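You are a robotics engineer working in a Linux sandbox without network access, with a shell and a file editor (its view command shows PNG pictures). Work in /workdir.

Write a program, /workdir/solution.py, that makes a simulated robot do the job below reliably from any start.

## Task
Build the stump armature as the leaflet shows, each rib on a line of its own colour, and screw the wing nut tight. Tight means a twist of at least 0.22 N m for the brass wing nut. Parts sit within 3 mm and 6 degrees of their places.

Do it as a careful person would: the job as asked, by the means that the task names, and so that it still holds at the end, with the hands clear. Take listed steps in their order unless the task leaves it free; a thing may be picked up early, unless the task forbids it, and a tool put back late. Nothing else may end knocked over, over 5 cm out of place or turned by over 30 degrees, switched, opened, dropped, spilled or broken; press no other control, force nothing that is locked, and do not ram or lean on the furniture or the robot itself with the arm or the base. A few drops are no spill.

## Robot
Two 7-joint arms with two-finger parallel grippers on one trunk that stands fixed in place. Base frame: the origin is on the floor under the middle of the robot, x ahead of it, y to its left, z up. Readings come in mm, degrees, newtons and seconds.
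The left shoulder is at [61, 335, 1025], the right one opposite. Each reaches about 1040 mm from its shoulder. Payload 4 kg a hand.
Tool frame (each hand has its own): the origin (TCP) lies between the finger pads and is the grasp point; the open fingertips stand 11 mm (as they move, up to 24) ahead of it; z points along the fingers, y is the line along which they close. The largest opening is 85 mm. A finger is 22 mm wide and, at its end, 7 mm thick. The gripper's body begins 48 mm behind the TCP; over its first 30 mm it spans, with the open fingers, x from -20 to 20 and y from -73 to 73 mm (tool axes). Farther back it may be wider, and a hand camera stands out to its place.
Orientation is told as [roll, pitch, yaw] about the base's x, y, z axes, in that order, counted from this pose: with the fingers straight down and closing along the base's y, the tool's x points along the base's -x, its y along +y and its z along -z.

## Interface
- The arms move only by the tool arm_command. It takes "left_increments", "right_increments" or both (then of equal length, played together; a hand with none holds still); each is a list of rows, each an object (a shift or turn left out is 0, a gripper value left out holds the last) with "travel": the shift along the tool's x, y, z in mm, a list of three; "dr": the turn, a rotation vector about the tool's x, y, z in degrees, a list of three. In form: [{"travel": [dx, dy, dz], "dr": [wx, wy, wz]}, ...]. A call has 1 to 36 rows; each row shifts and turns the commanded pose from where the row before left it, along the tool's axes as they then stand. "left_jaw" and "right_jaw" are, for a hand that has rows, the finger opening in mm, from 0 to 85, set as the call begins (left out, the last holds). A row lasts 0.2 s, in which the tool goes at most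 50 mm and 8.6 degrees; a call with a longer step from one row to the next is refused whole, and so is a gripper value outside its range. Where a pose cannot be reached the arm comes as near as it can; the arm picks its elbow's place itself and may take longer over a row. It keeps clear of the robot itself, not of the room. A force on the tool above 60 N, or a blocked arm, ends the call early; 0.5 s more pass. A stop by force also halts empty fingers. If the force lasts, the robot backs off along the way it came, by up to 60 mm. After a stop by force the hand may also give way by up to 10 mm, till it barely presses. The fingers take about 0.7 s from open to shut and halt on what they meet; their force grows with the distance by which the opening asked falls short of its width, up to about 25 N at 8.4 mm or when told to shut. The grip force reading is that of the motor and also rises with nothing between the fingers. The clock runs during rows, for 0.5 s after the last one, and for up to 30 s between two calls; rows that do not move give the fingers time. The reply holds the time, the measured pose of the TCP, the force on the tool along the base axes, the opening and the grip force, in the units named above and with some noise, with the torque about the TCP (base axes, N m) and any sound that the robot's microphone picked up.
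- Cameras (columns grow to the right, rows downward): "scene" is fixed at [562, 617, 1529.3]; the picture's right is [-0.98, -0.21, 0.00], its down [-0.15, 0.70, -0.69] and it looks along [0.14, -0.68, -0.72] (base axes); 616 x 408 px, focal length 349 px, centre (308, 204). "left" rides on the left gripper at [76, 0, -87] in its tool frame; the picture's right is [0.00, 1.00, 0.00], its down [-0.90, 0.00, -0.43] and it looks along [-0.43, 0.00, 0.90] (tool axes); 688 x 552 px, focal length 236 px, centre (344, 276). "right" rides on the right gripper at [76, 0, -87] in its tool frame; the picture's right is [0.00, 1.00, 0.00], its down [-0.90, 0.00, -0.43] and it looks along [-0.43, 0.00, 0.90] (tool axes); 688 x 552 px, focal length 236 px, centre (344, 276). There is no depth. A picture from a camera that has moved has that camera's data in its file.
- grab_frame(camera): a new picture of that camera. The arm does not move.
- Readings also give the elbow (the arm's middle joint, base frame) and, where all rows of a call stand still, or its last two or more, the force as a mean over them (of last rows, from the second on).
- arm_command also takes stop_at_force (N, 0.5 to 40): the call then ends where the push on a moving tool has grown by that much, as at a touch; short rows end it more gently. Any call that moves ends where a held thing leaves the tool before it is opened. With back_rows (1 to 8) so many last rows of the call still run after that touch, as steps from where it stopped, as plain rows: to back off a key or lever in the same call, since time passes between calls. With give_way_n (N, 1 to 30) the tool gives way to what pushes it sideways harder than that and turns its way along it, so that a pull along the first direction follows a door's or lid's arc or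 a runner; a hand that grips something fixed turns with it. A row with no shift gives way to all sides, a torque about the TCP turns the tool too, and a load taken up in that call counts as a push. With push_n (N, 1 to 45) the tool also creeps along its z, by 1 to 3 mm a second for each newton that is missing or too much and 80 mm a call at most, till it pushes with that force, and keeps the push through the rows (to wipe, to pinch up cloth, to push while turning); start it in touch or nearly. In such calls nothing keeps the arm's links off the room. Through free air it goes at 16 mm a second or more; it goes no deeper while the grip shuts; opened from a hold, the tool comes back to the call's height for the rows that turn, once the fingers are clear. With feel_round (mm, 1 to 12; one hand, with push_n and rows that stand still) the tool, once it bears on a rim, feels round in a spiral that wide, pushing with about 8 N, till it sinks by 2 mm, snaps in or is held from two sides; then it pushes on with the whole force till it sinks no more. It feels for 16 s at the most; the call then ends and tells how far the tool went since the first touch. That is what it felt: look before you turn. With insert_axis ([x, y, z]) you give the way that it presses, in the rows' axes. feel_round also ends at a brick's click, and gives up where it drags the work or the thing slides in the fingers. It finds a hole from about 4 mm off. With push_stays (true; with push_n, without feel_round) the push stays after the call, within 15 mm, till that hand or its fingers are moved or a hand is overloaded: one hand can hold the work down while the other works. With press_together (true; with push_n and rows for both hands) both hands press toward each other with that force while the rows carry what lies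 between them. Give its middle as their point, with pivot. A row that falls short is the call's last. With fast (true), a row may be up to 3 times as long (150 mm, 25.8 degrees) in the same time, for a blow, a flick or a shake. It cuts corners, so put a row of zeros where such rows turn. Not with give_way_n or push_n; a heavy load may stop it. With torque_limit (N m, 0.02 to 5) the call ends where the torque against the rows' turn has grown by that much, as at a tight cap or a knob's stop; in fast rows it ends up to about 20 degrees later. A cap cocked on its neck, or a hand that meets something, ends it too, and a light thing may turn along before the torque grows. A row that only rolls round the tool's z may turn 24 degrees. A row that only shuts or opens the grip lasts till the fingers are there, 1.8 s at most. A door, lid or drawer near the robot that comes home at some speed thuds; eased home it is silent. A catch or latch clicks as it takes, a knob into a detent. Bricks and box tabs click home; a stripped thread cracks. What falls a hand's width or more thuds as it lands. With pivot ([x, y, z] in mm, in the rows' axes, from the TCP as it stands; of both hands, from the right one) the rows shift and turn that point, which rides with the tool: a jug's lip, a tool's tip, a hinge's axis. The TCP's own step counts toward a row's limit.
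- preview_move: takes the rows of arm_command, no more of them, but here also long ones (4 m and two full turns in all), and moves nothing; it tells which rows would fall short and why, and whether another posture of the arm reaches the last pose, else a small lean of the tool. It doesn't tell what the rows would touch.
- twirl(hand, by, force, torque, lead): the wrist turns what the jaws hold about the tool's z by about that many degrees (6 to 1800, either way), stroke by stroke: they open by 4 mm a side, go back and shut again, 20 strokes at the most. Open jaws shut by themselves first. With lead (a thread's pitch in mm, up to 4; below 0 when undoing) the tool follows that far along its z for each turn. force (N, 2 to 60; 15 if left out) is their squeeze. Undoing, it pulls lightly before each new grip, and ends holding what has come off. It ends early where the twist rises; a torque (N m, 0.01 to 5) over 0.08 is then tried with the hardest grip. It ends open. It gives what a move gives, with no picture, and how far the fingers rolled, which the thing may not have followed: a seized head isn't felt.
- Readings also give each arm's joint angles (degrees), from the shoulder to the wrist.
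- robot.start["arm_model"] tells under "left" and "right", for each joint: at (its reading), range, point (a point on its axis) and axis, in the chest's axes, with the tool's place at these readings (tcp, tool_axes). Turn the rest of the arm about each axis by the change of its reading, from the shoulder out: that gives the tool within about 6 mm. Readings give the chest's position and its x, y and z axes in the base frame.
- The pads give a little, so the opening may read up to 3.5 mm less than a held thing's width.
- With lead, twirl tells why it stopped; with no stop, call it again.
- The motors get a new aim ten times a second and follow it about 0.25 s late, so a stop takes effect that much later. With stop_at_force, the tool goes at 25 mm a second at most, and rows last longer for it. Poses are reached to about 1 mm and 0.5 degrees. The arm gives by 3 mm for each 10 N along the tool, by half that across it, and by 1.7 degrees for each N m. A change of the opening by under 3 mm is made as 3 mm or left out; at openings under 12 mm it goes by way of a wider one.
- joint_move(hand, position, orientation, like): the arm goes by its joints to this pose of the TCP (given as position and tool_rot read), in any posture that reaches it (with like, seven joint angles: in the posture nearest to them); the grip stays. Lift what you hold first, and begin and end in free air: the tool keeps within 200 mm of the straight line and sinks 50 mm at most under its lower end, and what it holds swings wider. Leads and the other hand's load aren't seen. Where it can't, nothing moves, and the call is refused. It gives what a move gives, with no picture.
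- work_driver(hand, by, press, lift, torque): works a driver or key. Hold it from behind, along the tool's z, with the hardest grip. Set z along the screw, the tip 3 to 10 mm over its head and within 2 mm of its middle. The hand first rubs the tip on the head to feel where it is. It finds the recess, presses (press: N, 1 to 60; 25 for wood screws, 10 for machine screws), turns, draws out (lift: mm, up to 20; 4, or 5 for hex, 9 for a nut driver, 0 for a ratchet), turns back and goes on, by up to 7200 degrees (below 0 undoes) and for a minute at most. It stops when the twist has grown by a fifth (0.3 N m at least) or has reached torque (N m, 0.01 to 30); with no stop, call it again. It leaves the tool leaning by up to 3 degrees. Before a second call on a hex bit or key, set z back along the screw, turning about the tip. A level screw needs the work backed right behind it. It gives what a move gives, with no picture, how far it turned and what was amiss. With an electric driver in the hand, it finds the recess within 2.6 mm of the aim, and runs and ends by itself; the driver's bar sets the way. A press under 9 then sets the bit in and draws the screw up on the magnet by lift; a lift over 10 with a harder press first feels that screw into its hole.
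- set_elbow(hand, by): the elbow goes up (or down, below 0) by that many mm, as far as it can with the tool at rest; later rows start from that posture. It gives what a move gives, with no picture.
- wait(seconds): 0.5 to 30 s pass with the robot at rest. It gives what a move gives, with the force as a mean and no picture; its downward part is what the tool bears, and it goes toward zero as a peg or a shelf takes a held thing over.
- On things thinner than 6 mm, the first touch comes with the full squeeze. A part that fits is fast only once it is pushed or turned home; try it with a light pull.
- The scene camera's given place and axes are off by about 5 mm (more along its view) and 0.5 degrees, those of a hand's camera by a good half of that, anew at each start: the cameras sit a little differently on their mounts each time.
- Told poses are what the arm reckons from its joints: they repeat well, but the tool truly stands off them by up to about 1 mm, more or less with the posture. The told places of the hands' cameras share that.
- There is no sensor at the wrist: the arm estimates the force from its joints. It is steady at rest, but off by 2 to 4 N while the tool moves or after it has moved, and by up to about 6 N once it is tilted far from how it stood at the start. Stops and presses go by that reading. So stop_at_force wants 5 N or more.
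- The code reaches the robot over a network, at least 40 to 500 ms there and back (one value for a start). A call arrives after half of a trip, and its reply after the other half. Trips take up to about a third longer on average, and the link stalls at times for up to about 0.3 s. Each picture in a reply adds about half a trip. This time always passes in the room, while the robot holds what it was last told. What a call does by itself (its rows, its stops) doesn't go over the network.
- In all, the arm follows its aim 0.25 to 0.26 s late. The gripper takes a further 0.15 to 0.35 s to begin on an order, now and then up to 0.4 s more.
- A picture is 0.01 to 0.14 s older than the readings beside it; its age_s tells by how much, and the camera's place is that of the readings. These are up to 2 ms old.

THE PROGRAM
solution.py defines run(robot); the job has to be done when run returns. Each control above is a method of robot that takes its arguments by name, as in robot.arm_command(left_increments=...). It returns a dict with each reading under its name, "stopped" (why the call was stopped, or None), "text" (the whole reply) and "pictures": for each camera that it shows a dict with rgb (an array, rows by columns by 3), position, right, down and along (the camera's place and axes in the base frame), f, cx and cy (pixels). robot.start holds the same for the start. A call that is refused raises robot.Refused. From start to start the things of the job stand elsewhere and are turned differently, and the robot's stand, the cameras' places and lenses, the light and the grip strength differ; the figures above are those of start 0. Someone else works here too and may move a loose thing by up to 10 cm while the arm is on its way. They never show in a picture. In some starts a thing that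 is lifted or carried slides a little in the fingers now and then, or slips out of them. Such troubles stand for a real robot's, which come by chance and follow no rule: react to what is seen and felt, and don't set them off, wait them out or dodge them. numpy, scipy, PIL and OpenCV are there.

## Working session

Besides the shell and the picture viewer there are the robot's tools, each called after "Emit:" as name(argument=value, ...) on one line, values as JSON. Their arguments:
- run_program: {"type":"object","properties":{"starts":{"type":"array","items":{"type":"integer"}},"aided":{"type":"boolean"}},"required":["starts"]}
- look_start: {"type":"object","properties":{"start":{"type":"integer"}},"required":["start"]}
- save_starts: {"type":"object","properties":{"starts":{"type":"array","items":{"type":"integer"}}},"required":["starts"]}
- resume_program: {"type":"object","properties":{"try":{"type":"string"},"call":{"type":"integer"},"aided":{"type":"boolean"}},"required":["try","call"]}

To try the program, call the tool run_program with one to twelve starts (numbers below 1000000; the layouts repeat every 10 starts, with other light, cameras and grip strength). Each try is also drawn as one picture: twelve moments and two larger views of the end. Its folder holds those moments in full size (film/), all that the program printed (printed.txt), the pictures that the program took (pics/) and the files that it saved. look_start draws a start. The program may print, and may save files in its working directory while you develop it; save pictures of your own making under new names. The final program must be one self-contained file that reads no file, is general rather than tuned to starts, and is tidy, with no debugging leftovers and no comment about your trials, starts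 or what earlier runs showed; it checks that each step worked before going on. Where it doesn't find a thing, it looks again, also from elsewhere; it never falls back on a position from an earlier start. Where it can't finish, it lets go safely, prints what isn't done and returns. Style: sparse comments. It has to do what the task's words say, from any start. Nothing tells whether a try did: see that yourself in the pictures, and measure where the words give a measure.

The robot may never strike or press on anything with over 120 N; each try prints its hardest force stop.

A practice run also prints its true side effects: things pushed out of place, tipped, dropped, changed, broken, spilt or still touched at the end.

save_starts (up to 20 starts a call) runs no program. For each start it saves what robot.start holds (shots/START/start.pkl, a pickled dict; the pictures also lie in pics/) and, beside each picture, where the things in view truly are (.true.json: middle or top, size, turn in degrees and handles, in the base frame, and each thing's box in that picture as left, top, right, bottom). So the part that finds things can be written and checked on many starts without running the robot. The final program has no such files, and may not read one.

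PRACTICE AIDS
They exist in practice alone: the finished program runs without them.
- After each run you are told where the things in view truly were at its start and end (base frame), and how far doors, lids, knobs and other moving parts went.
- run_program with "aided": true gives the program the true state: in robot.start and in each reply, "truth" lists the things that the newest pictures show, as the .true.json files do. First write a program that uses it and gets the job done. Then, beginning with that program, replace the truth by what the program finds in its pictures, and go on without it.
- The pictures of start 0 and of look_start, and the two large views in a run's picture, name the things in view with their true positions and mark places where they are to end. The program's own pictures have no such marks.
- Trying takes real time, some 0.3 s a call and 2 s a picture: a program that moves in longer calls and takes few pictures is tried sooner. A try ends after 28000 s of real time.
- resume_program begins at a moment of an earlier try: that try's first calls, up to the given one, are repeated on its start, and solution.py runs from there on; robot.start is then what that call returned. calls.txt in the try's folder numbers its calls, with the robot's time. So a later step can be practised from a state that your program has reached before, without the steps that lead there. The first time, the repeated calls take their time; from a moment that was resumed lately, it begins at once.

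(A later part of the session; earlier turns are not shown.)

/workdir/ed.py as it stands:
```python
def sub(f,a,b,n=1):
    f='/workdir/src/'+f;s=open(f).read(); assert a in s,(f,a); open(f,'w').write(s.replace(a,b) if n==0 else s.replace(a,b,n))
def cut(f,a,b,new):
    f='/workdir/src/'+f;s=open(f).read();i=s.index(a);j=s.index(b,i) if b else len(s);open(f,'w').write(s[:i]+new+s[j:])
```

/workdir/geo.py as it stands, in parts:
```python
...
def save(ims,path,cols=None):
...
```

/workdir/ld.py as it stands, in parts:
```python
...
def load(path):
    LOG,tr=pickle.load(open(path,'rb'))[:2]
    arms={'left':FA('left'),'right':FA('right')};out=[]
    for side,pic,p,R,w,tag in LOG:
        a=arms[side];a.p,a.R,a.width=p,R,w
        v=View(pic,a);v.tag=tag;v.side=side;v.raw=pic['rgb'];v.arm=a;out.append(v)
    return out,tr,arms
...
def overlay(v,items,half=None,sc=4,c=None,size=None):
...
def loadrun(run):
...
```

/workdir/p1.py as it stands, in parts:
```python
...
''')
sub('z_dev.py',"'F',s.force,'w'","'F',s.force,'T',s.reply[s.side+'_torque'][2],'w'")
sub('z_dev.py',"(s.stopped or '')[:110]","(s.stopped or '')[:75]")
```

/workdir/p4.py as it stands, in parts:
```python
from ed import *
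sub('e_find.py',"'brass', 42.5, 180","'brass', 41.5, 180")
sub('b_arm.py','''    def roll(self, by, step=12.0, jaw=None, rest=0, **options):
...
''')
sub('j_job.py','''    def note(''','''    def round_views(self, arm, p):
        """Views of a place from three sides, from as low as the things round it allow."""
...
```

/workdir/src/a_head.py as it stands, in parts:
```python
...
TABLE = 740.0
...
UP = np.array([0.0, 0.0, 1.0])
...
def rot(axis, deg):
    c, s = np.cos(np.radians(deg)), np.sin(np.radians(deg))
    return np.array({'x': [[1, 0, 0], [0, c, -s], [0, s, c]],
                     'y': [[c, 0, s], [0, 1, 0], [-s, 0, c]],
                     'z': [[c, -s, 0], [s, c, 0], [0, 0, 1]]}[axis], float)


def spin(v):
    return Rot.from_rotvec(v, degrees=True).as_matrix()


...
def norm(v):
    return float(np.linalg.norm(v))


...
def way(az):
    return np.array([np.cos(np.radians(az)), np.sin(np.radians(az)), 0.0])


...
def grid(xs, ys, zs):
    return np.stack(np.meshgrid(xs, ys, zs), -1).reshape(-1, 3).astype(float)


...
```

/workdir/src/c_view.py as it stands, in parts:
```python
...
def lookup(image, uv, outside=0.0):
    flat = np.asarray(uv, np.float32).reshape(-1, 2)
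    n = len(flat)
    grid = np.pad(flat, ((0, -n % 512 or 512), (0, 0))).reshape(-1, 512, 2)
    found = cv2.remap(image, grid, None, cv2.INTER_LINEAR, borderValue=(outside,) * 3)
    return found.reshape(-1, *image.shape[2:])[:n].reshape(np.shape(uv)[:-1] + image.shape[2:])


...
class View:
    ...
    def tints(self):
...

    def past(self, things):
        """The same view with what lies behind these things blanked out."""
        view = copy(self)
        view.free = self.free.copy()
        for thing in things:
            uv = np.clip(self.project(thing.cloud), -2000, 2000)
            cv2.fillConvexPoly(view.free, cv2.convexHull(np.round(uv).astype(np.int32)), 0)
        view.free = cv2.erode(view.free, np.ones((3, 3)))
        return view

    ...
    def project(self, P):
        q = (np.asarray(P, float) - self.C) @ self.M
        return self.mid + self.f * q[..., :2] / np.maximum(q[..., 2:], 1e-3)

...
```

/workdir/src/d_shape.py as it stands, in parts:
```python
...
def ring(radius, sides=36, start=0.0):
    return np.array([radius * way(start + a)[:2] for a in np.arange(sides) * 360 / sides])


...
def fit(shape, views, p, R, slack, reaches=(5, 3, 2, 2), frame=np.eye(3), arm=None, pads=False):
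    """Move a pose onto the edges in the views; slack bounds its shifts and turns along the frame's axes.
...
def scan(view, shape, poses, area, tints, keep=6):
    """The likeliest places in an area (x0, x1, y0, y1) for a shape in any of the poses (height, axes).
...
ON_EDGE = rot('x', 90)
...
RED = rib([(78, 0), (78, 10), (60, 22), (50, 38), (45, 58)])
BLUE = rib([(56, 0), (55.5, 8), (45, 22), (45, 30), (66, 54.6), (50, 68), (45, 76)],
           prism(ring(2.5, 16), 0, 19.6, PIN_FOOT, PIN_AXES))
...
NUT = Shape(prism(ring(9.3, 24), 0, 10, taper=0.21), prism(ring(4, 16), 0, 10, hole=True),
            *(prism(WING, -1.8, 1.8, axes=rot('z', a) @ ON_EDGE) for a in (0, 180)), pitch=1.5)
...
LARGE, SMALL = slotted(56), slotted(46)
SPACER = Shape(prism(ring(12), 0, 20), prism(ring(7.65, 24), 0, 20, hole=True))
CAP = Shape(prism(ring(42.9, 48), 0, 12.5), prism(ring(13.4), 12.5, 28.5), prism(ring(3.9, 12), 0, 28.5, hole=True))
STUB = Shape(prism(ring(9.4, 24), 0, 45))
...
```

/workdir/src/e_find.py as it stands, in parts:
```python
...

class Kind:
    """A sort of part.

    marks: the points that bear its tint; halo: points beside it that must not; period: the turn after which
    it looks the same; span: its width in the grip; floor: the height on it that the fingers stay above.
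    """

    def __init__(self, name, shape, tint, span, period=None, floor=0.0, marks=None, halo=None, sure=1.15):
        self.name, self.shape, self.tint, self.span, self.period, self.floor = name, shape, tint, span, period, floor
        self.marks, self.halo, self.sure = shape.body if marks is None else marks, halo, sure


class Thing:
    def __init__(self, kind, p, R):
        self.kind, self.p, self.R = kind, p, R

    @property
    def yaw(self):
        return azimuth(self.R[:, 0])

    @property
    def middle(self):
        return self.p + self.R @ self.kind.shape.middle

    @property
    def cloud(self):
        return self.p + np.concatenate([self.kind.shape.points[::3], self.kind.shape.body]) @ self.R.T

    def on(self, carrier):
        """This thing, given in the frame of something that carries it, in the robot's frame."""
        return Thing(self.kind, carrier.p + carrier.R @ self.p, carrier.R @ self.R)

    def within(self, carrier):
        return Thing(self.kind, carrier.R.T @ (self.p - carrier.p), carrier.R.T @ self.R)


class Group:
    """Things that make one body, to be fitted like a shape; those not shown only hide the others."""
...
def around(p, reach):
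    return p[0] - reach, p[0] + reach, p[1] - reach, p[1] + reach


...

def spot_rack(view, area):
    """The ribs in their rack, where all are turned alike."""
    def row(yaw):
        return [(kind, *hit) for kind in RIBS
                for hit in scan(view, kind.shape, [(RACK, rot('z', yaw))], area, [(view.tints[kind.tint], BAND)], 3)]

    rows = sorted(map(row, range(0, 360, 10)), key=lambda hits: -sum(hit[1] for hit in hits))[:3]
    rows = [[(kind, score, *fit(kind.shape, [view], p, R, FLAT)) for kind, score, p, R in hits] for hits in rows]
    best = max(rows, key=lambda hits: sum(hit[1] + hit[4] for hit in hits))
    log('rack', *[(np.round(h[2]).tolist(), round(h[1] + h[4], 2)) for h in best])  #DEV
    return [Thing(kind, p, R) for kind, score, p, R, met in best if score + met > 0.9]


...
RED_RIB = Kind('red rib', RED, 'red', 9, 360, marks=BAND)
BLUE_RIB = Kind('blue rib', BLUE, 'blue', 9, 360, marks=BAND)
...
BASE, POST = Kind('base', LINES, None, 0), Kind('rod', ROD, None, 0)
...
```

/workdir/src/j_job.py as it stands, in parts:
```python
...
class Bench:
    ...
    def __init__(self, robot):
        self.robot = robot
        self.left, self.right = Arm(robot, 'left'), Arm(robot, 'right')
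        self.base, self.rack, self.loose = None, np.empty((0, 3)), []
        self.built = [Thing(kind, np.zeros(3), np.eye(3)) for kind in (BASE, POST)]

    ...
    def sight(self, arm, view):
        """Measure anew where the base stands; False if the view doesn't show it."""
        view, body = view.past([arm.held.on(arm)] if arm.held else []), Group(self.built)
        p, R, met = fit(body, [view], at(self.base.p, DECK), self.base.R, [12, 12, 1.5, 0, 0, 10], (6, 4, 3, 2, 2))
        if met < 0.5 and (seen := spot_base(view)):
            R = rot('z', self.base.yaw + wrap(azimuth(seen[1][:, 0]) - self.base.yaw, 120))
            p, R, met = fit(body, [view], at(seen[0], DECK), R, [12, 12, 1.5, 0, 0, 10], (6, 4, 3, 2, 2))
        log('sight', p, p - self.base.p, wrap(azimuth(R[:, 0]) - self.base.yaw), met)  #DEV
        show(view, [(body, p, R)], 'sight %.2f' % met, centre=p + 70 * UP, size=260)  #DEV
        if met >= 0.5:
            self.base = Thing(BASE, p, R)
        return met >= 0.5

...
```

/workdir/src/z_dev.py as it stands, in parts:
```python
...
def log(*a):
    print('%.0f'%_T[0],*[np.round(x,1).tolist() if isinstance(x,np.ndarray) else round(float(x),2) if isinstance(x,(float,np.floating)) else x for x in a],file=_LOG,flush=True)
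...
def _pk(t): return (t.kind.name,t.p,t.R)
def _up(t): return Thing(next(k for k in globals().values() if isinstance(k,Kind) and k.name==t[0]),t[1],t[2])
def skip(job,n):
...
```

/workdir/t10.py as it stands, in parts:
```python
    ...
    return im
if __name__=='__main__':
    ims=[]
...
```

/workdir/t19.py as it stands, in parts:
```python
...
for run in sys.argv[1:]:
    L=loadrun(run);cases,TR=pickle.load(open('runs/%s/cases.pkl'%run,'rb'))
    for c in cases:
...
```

View /workdir/v/a.jpg

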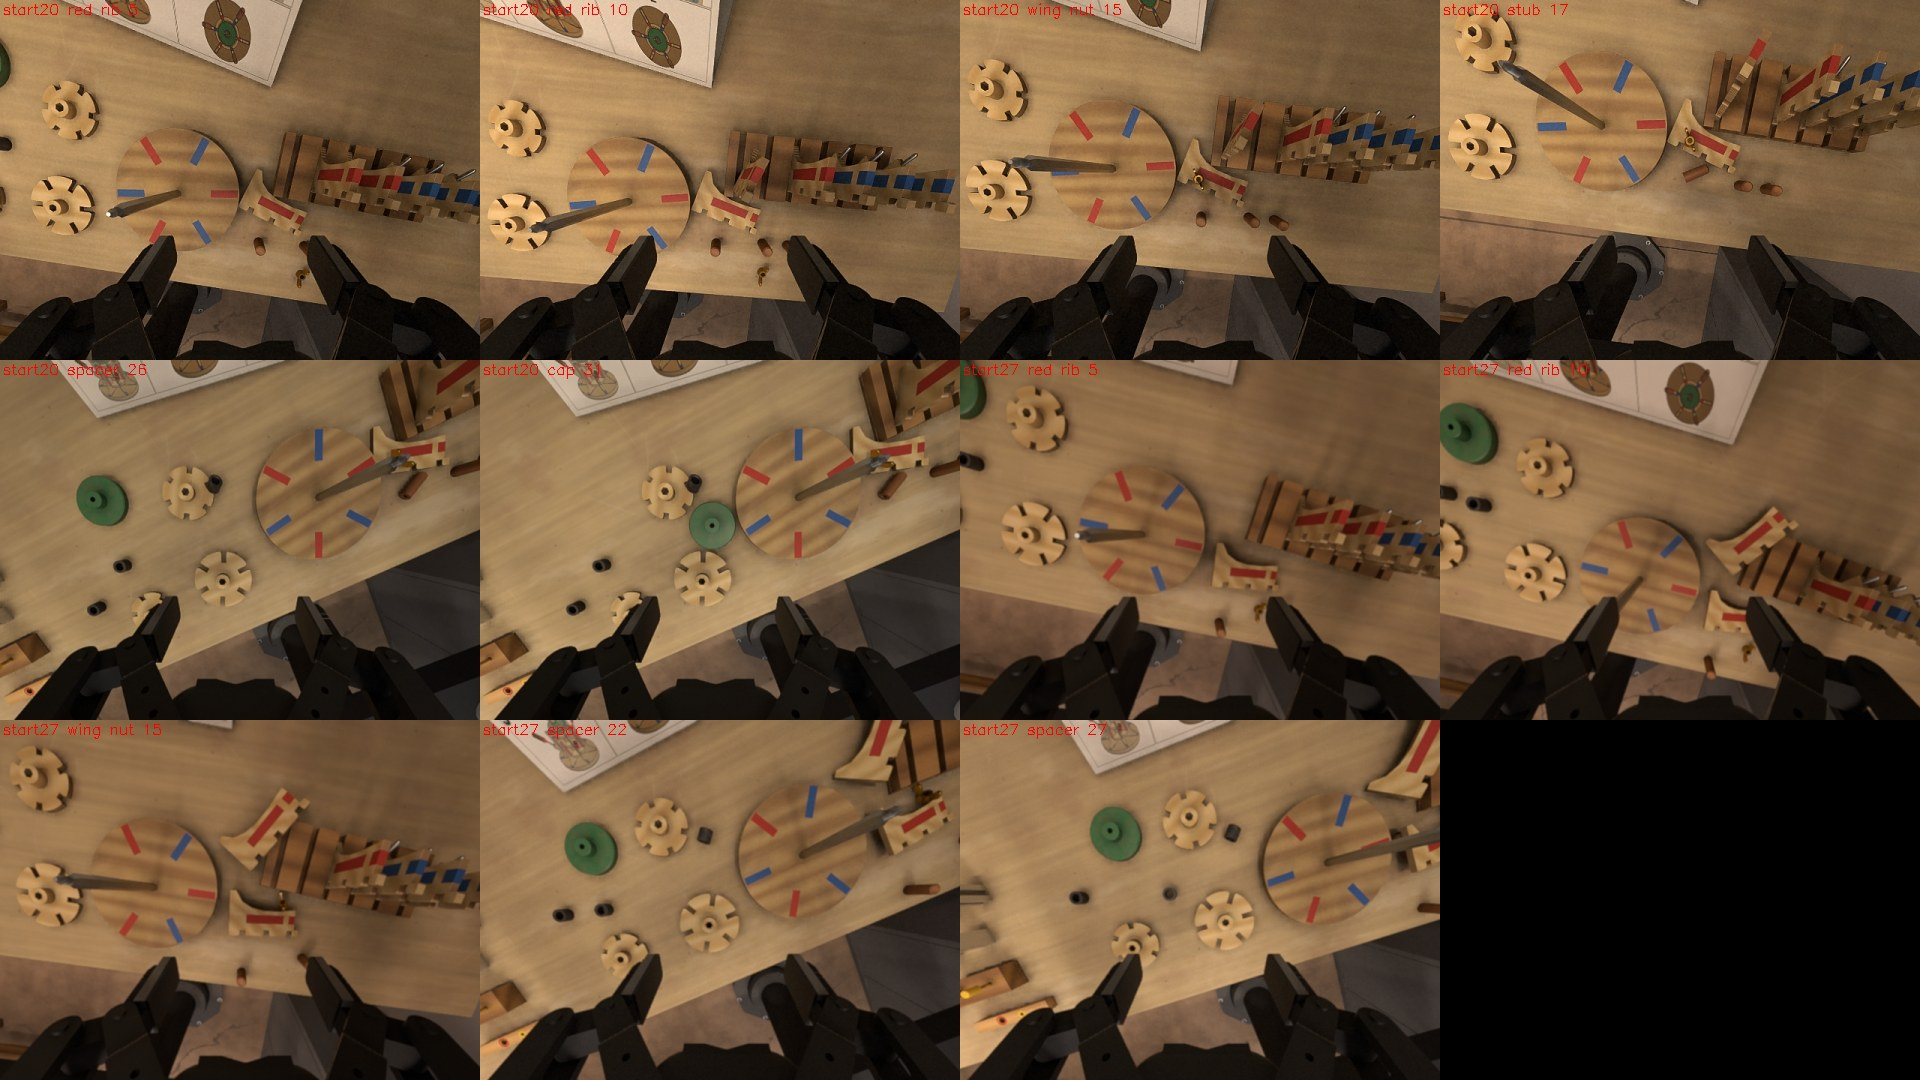

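```bash
cd /workdir; cat > p5.py <<'EOF'
from ed import *
sub('c_view.py','''    def past(self, things):
        """The same view with what lies behind these things blanked out."""''','''    def past(self, clouds):
        """The same view with each of these clouds of points, and what lies behind it, blanked out."""''')
sub('c_view.py','''        for thing in things:
            uv = np.clip(self.project(thing.cloud), -2000, 2000)''','''        for cloud in clouds:
            uv = np.clip(self.project(cloud), -2000, 2000)''')
sub('c_view.py','cv2.erode(view.free, np.ones((3, 3)))','cv2.erode(view.free, np.ones((5, 5)))')
sub('j_job.py','view.past([arm.held.on(arm)] if','view.past([arm.held.on(arm).cloud] if')
cut('e_find.py','class Kind:','class Thing','''class Kind:
    """A sort of part.

    span: its width in the grip; period: the turn after which it looks the same; floor: the height on it that the
    fingers stay above; paint: the points that bear its tint; marks: those of them seen from above; halo: points
    beside it without that tint; rests: the ways it can lie; holds: where it can be gripped to be stood up.
    """

    def __init__(self, name, shape, tint, span, period=None, floor=0.0, paint=None, marks=None, halo=None,
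                 sure=1.15, rests=(), holds=()):
        self.name, self.shape, self.tint, self.span, self.period, self.floor = name, shape, tint, span, period, floor
        self.paint = shape.body if paint is None else paint
        self.marks = self.paint if marks is None else marks
        self.halo, self.sure, self.rests, self.holds = halo, sure, rests, holds


''')
sub('e_find.py','''    def on(self''','''    @property
    def paint(self):
        return self.p + self.kind.paint @ self.R.T

    @property
    def lean(self):
        return float(np.degrees(np.arccos(np.clip(self.R[2, 2], -1, 1))))

    def on(self''')
sub('e_find.py','''def spot_rack(''','''def colour(views, tint, P, blur=0.0):
    """The share of each set of points that falls on a tint, over all the views."""
    hit = seen = 0
    for view in views:
        uv, shade = view.project(P), view.tints[tint] * view.free
        hit += lookup(cv2.GaussianBlur(shade, (0, 0), blur) if blur else shade, uv).mean(-1)
        seen += lookup(view.free, uv).mean(-1)
    return hit / np.maximum(seen, 0.6 * len(views))


def glimpse(views, kind, area):
    """Rough poses, the likeliest first, of things of a kind that stand or lie in an area."""
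    turns = [rot('z', a) for a in range(0, kind.period or 1, 10)]
    turns += [rot('z', a) @ rest for rest in kind.rests for a in range(0, 360, 12)]
    poses = [(TABLE + z - (kind.shape.points @ R.T)[:, 2].min(), R) for R in turns for z in (0, 22)]
    hits = [hit for v in views for hit in scan(v, kind.shape, poses, area, [(v.tints[kind.tint], kind.paint)], 3)]
    best = []
    for score, p, R in sorted(hits, key=lambda hit: -hit[0]):
        thing = Thing(kind, p, R)
        if score > 0.1 and all(norm(thing.middle - other.middle) > 25 for other in best):
            log('glimpse', kind.name, thing.middle, thing.lean, score)  #DEV
            best.append(thing)
    return best[:4]


def pin_down(views, rough):
    """The pose of a thing that may lie any way near a rough one, and how sure it is."""
    kind, random = rough.kind, np.random.default_rng(0)
    paint, centre = random.permutation(kind.paint)[:40], kind.paint.mean(0)
    R, c, score = Rot.random(900, random_state=0).as_matrix(), np.tile(rough.paint.mean(0), (900, 1)), np.zeros(900)
    for step in np.geomspace(14, 1, 50):
        Q, d = spin(random.normal(0, step, c.shape)) @ R, c + random.normal(0, step * 0.7, c.shape)
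        P = d[:, None] + (paint - centre) @ Q.transpose(0, 2, 1)
        new = colour(views, kind.tint, P, 1.5) * (P[..., 2].min(1) > TABLE - 2)
        better = new > score
        R[better], c[better], score[better] = Q[better], d[better], new[better]
    seeds, axes = [], [2] + [0] * bool(kind.period)
    for i in np.argsort(-score)[:400]:
        if len(seeds) < 40 and all(np.min(np.sum(R[i][:, axes] * Q[:, axes], 0)) < 0.95 for _, Q in seeds):
            seeds.append((c[i], R[i]))
    seeds += [(rough.paint.mean(0) + z * UP, spin(tilt * way(a)) @ rough.R)
              for tilt, z in ((0, 0), (12, 4), (24, 10)) for a in range(0, 360, 60 if tilt else 360)]

    def fitted(c, R, reaches):
        body = Group([Thing(kind, -centre, np.eye(3))])
        c, R, met = fit(body, views, c, R, [20, 20, 20, 25, 25, 25 * bool(kind.period)], reaches, R)
        thing = Thing(kind, c - R @ centre, R)
        sunk = max(0, TABLE - 2 - thing.cloud[:, 2].min())
        return met + 0.5 * colour(views, kind.tint, thing.paint) - 0.05 * sunk, c, R

    fits = sorted((fitted(c, R, (7, 4, 3)) for c, R in seeds), key=lambda f: -f[0])
    sure, c, R = max((fitted(c, R, (4, 3, 2, 2)) for _, c, R in fits[:8]), key=lambda f: f[0])
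    return sure, Thing(kind, c - R @ centre, R)


def spot_rack(''')
cut('e_find.py','BAND = ','BASE, POST','''def girth(heights, span):
    return [(z * UP, way(a), span) for z in heights for a in range(0, 180, 30)]


BAND = grid(range(25, 36, 2), [0], range(113, 122, 3))
STRIPE = grid(range(24, 37, 4), [0], [*range(32, 99, 6), 112, 116, 120])
RIB_HOLDS = [((22.5, 0, 90), way(0), 45), ((23.5, 0, 113), way(0), 47),
             ((30, 0, 108), way(90), 9), ((34, 0, 85), way(90), 9)]
SPACERS = Kind('spacer', SPACER, 'grey', 24, rests=[ON_EDGE], holds=girth([10], 24))
LARGE_DISC = Kind('large disc', LARGE, 'pale', 25, 60, floor=8.5)
SMALL_DISC = Kind('small disc', SMALL, 'pale', 25, 60, floor=8.5)
CROWN = Kind('cap', CAP, 'green', 27, floor=14)
RIBS = RED_RIB, BLUE_RIB = [Kind(f'{tint} rib', shape, tint, 9, 360, paint=STRIPE, marks=BAND,
                                 rests=[ON_EDGE, ON_EDGE.T], holds=RIB_HOLDS)
                            for tint, shape in (('red', RED), ('blue', BLUE))]
WING_NUT = Kind('wing nut', NUT, 'brass', 41.5, 180, sure=0.9, rests=[rot('x', 101)],
                holds=[(13 * UP, way(0), 41.5), (5 * UP, way(90), 17.5)])
STUBS = Kind('stub', STUB, 'brown', 18.5, halo=np.pad(ring(19, 12), ((0, 0), (0, 1))), rests=[ON_EDGE],
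             holds=girth([22, 32], 18.5))
''')
sub('e_find.py',"BOARD = ","STRIPES = [grid((58, 105), (-6, 6), [0]) @ rot('z', a).T for a in range(0, 360, 60)]\nBOARD = ")
sub('z_dev.py',"for k in globals().values() if","for k in [*globals().values()] if")
EOF
python3 p5.py; cat > t20.py <<'EOF'
from ld import *
import sys,time
from PIL import Image
from multiprocessing import Pool
K={k.name:k for k in list(globals().values()) if isinstance(k,Kind)}
up=lambda t:Thing(K[t[0]],t[1],t[2])
def one(a):
    run,n=a
    L=loadrun(run);c=pickle.load(open('runs/%s/cases.pkl'%run,'rb'))[0][n]
    kind=K[c['kind']];base=up(c['base']);t0=time.time()
    known=[up(t).paint for t in c['loose'] if K[t[0]].tint==kind.tint]
    if kind in RIBS: known+=[base.p+S@base.R.T for S in STRIPES]
    V=[L[i].past(known) for i in c['views']]
    G=glimpse(V[:1],kind,around(c['near'],190));t1=time.time()
    W=V[1:] or V
    F=[pin_down(W,g) for g in G[:2]]
    s='%s %d %s %.0f+%.0fs truth %s'%(run,n,kind.name,t1-t0,time.time()-t1,[(t['centre'],t['tilt']) for t in c['truth']])
    for g,(sure,t) in zip(G,F): s+='\n     g %s -> %.2f %s lean %.0f'%(g.middle.round(),sure,t.middle.round(1),t.lean)
    if not F: return s,None
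    sure,t=max(F,key=lambda f:f[0])
    ims=[overlay(v,[(kind.shape,t.p,t.R)],half=max(25,norm(np.ptp(kind.shape.points,axis=0))*.65*v.f/norm(v.C-t.middle)),size=240,c=t.middle) for v in (W*2)[:2]]
    ims=[cv2.resize(i,(240,240)) for i in ims];cv2.putText(ims[0],'%s/%d %.2f'%(run[9:],n,sure),(2,12),0,.45,(255,0,0),1)
    return s,np.hstack(ims)
if __name__=='__main__':
    A=[(r,n) for r in sys.argv[1:] for n in range(len(pickle.load(open('runs/%s/cases.pkl'%r,'rb'))[0]))]
    out=Pool(os.cpu_count()).map(one,A,1)
    for s,_ in out: print(s)
    ims=[i for _,i in out if i is not None]
    while len(ims)%4: ims.append(ims[0]*0)
    Image.fromarray(np.vstack([np.hstack(ims[i:i+4]) for i in range(0,len(ims),4)])).save('v/a.jpg',quality=88)
EOF
sed -i '1a import os' t20.py; nproc; time OMP_NUM_THREADS=1 python3 t20.py 018_start20 018_start27
```

```text
2
018_start20 0 red rib 4+6s truth [([683.0, -295.0, 744.0], 90)]
     g [ 686. -270.  806.] -> 0.70 [ 662.3 -289.   752.9] lean 101
     g [ 692. -256.  828.] -> 0.45 [ 675.8 -315.2  778.5] lean 128
018_start20 1 red rib 5+6s truth [([744.0, -312.0, 827.0], 0)]
     g [ 742. -316.  806.] -> 0.92 [ 741.2 -315.8  825.9] lean 6
     g [ 727. -303.  828.] -> 1.27 [ 680.5 -295.5  743.8] lean 89
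018_start20 2 wing nut 2+1s truth []
     g [ 666. -262.  751.] -> 1.18 [ 673.9 -259.9  761.9] lean 75
018_start20 3 stub 4+2s truth [([619.0, -280.0, 749.0], 90)]
     g [ 617. -281.  749.] -> 1.47 [ 616.5 -280.   748.7] lean 95
     g [ 698. -456.  771.] -> 1.08 [ 700.7 -458.5  763.4] lean 96
018_start20 4 spacer 3+3s truth [([772.0, 39.0, 754.0], 148)]
     g [766.  41. 774.] -> 1.36 [773.9  39.2 754.5] lean 149
     g [ 674. -148.  752.] -> 0.75 [ 673.8 -119.9  770.2] lean 91
018_start20 5 cap 0+2s truth []
     g [695.  42. 754.] -> 0.99 [696.9  41.5 747.1] lean 3
     g [719.  26. 754.] -> 1.04 [696.9  41.5 747.8] lean 3
018_start27 0 red rib 4+3s truth [([642.0, -294.0, 754.0], 99)]
     g [ 639. -299.  744.] -> 1.28 [ 641.3 -292.9  755. ] lean 99
018_start27 1 red rib 5+6s truth [([786.0, -262.0, 761.0], 83)]
     g [ 791. -273.  744.] -> 1.23 [ 785.  -261.1  761.8] lean 83
     g [ 787. -260.  766.] -> 1.23 [ 785.  -261.1  761.8] lean 83
018_start27 2 wing nut 2+1s truth []
     g [ 665. -317.  747.] -> 1.33 [ 662.6 -321.5  760.7] lean 98
018_start27 3 spacer 4+3s truth [([760.0, 39.0, 751.0], 90)]
     g [756.  36. 752.] -> 1.41 [758.7  37.1 749.5] lean 92
     g [ 657. -130.  752.] -> 0.75 [ 655.3 -106.6  764.5] lean 90
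018_start27 4 spacer 4+3s truth [([698.0, 176.0, 750.0], 0)]
     g [758.  37. 752.] -> 1.31 [758.6  36.5 750.3] lean 91
     g [697. 175. 750.] -> 1.44 [697.  174.5 749.6] lean 179
real	0m39.438s
user	1m13.656s
sys	0m0.801s
```

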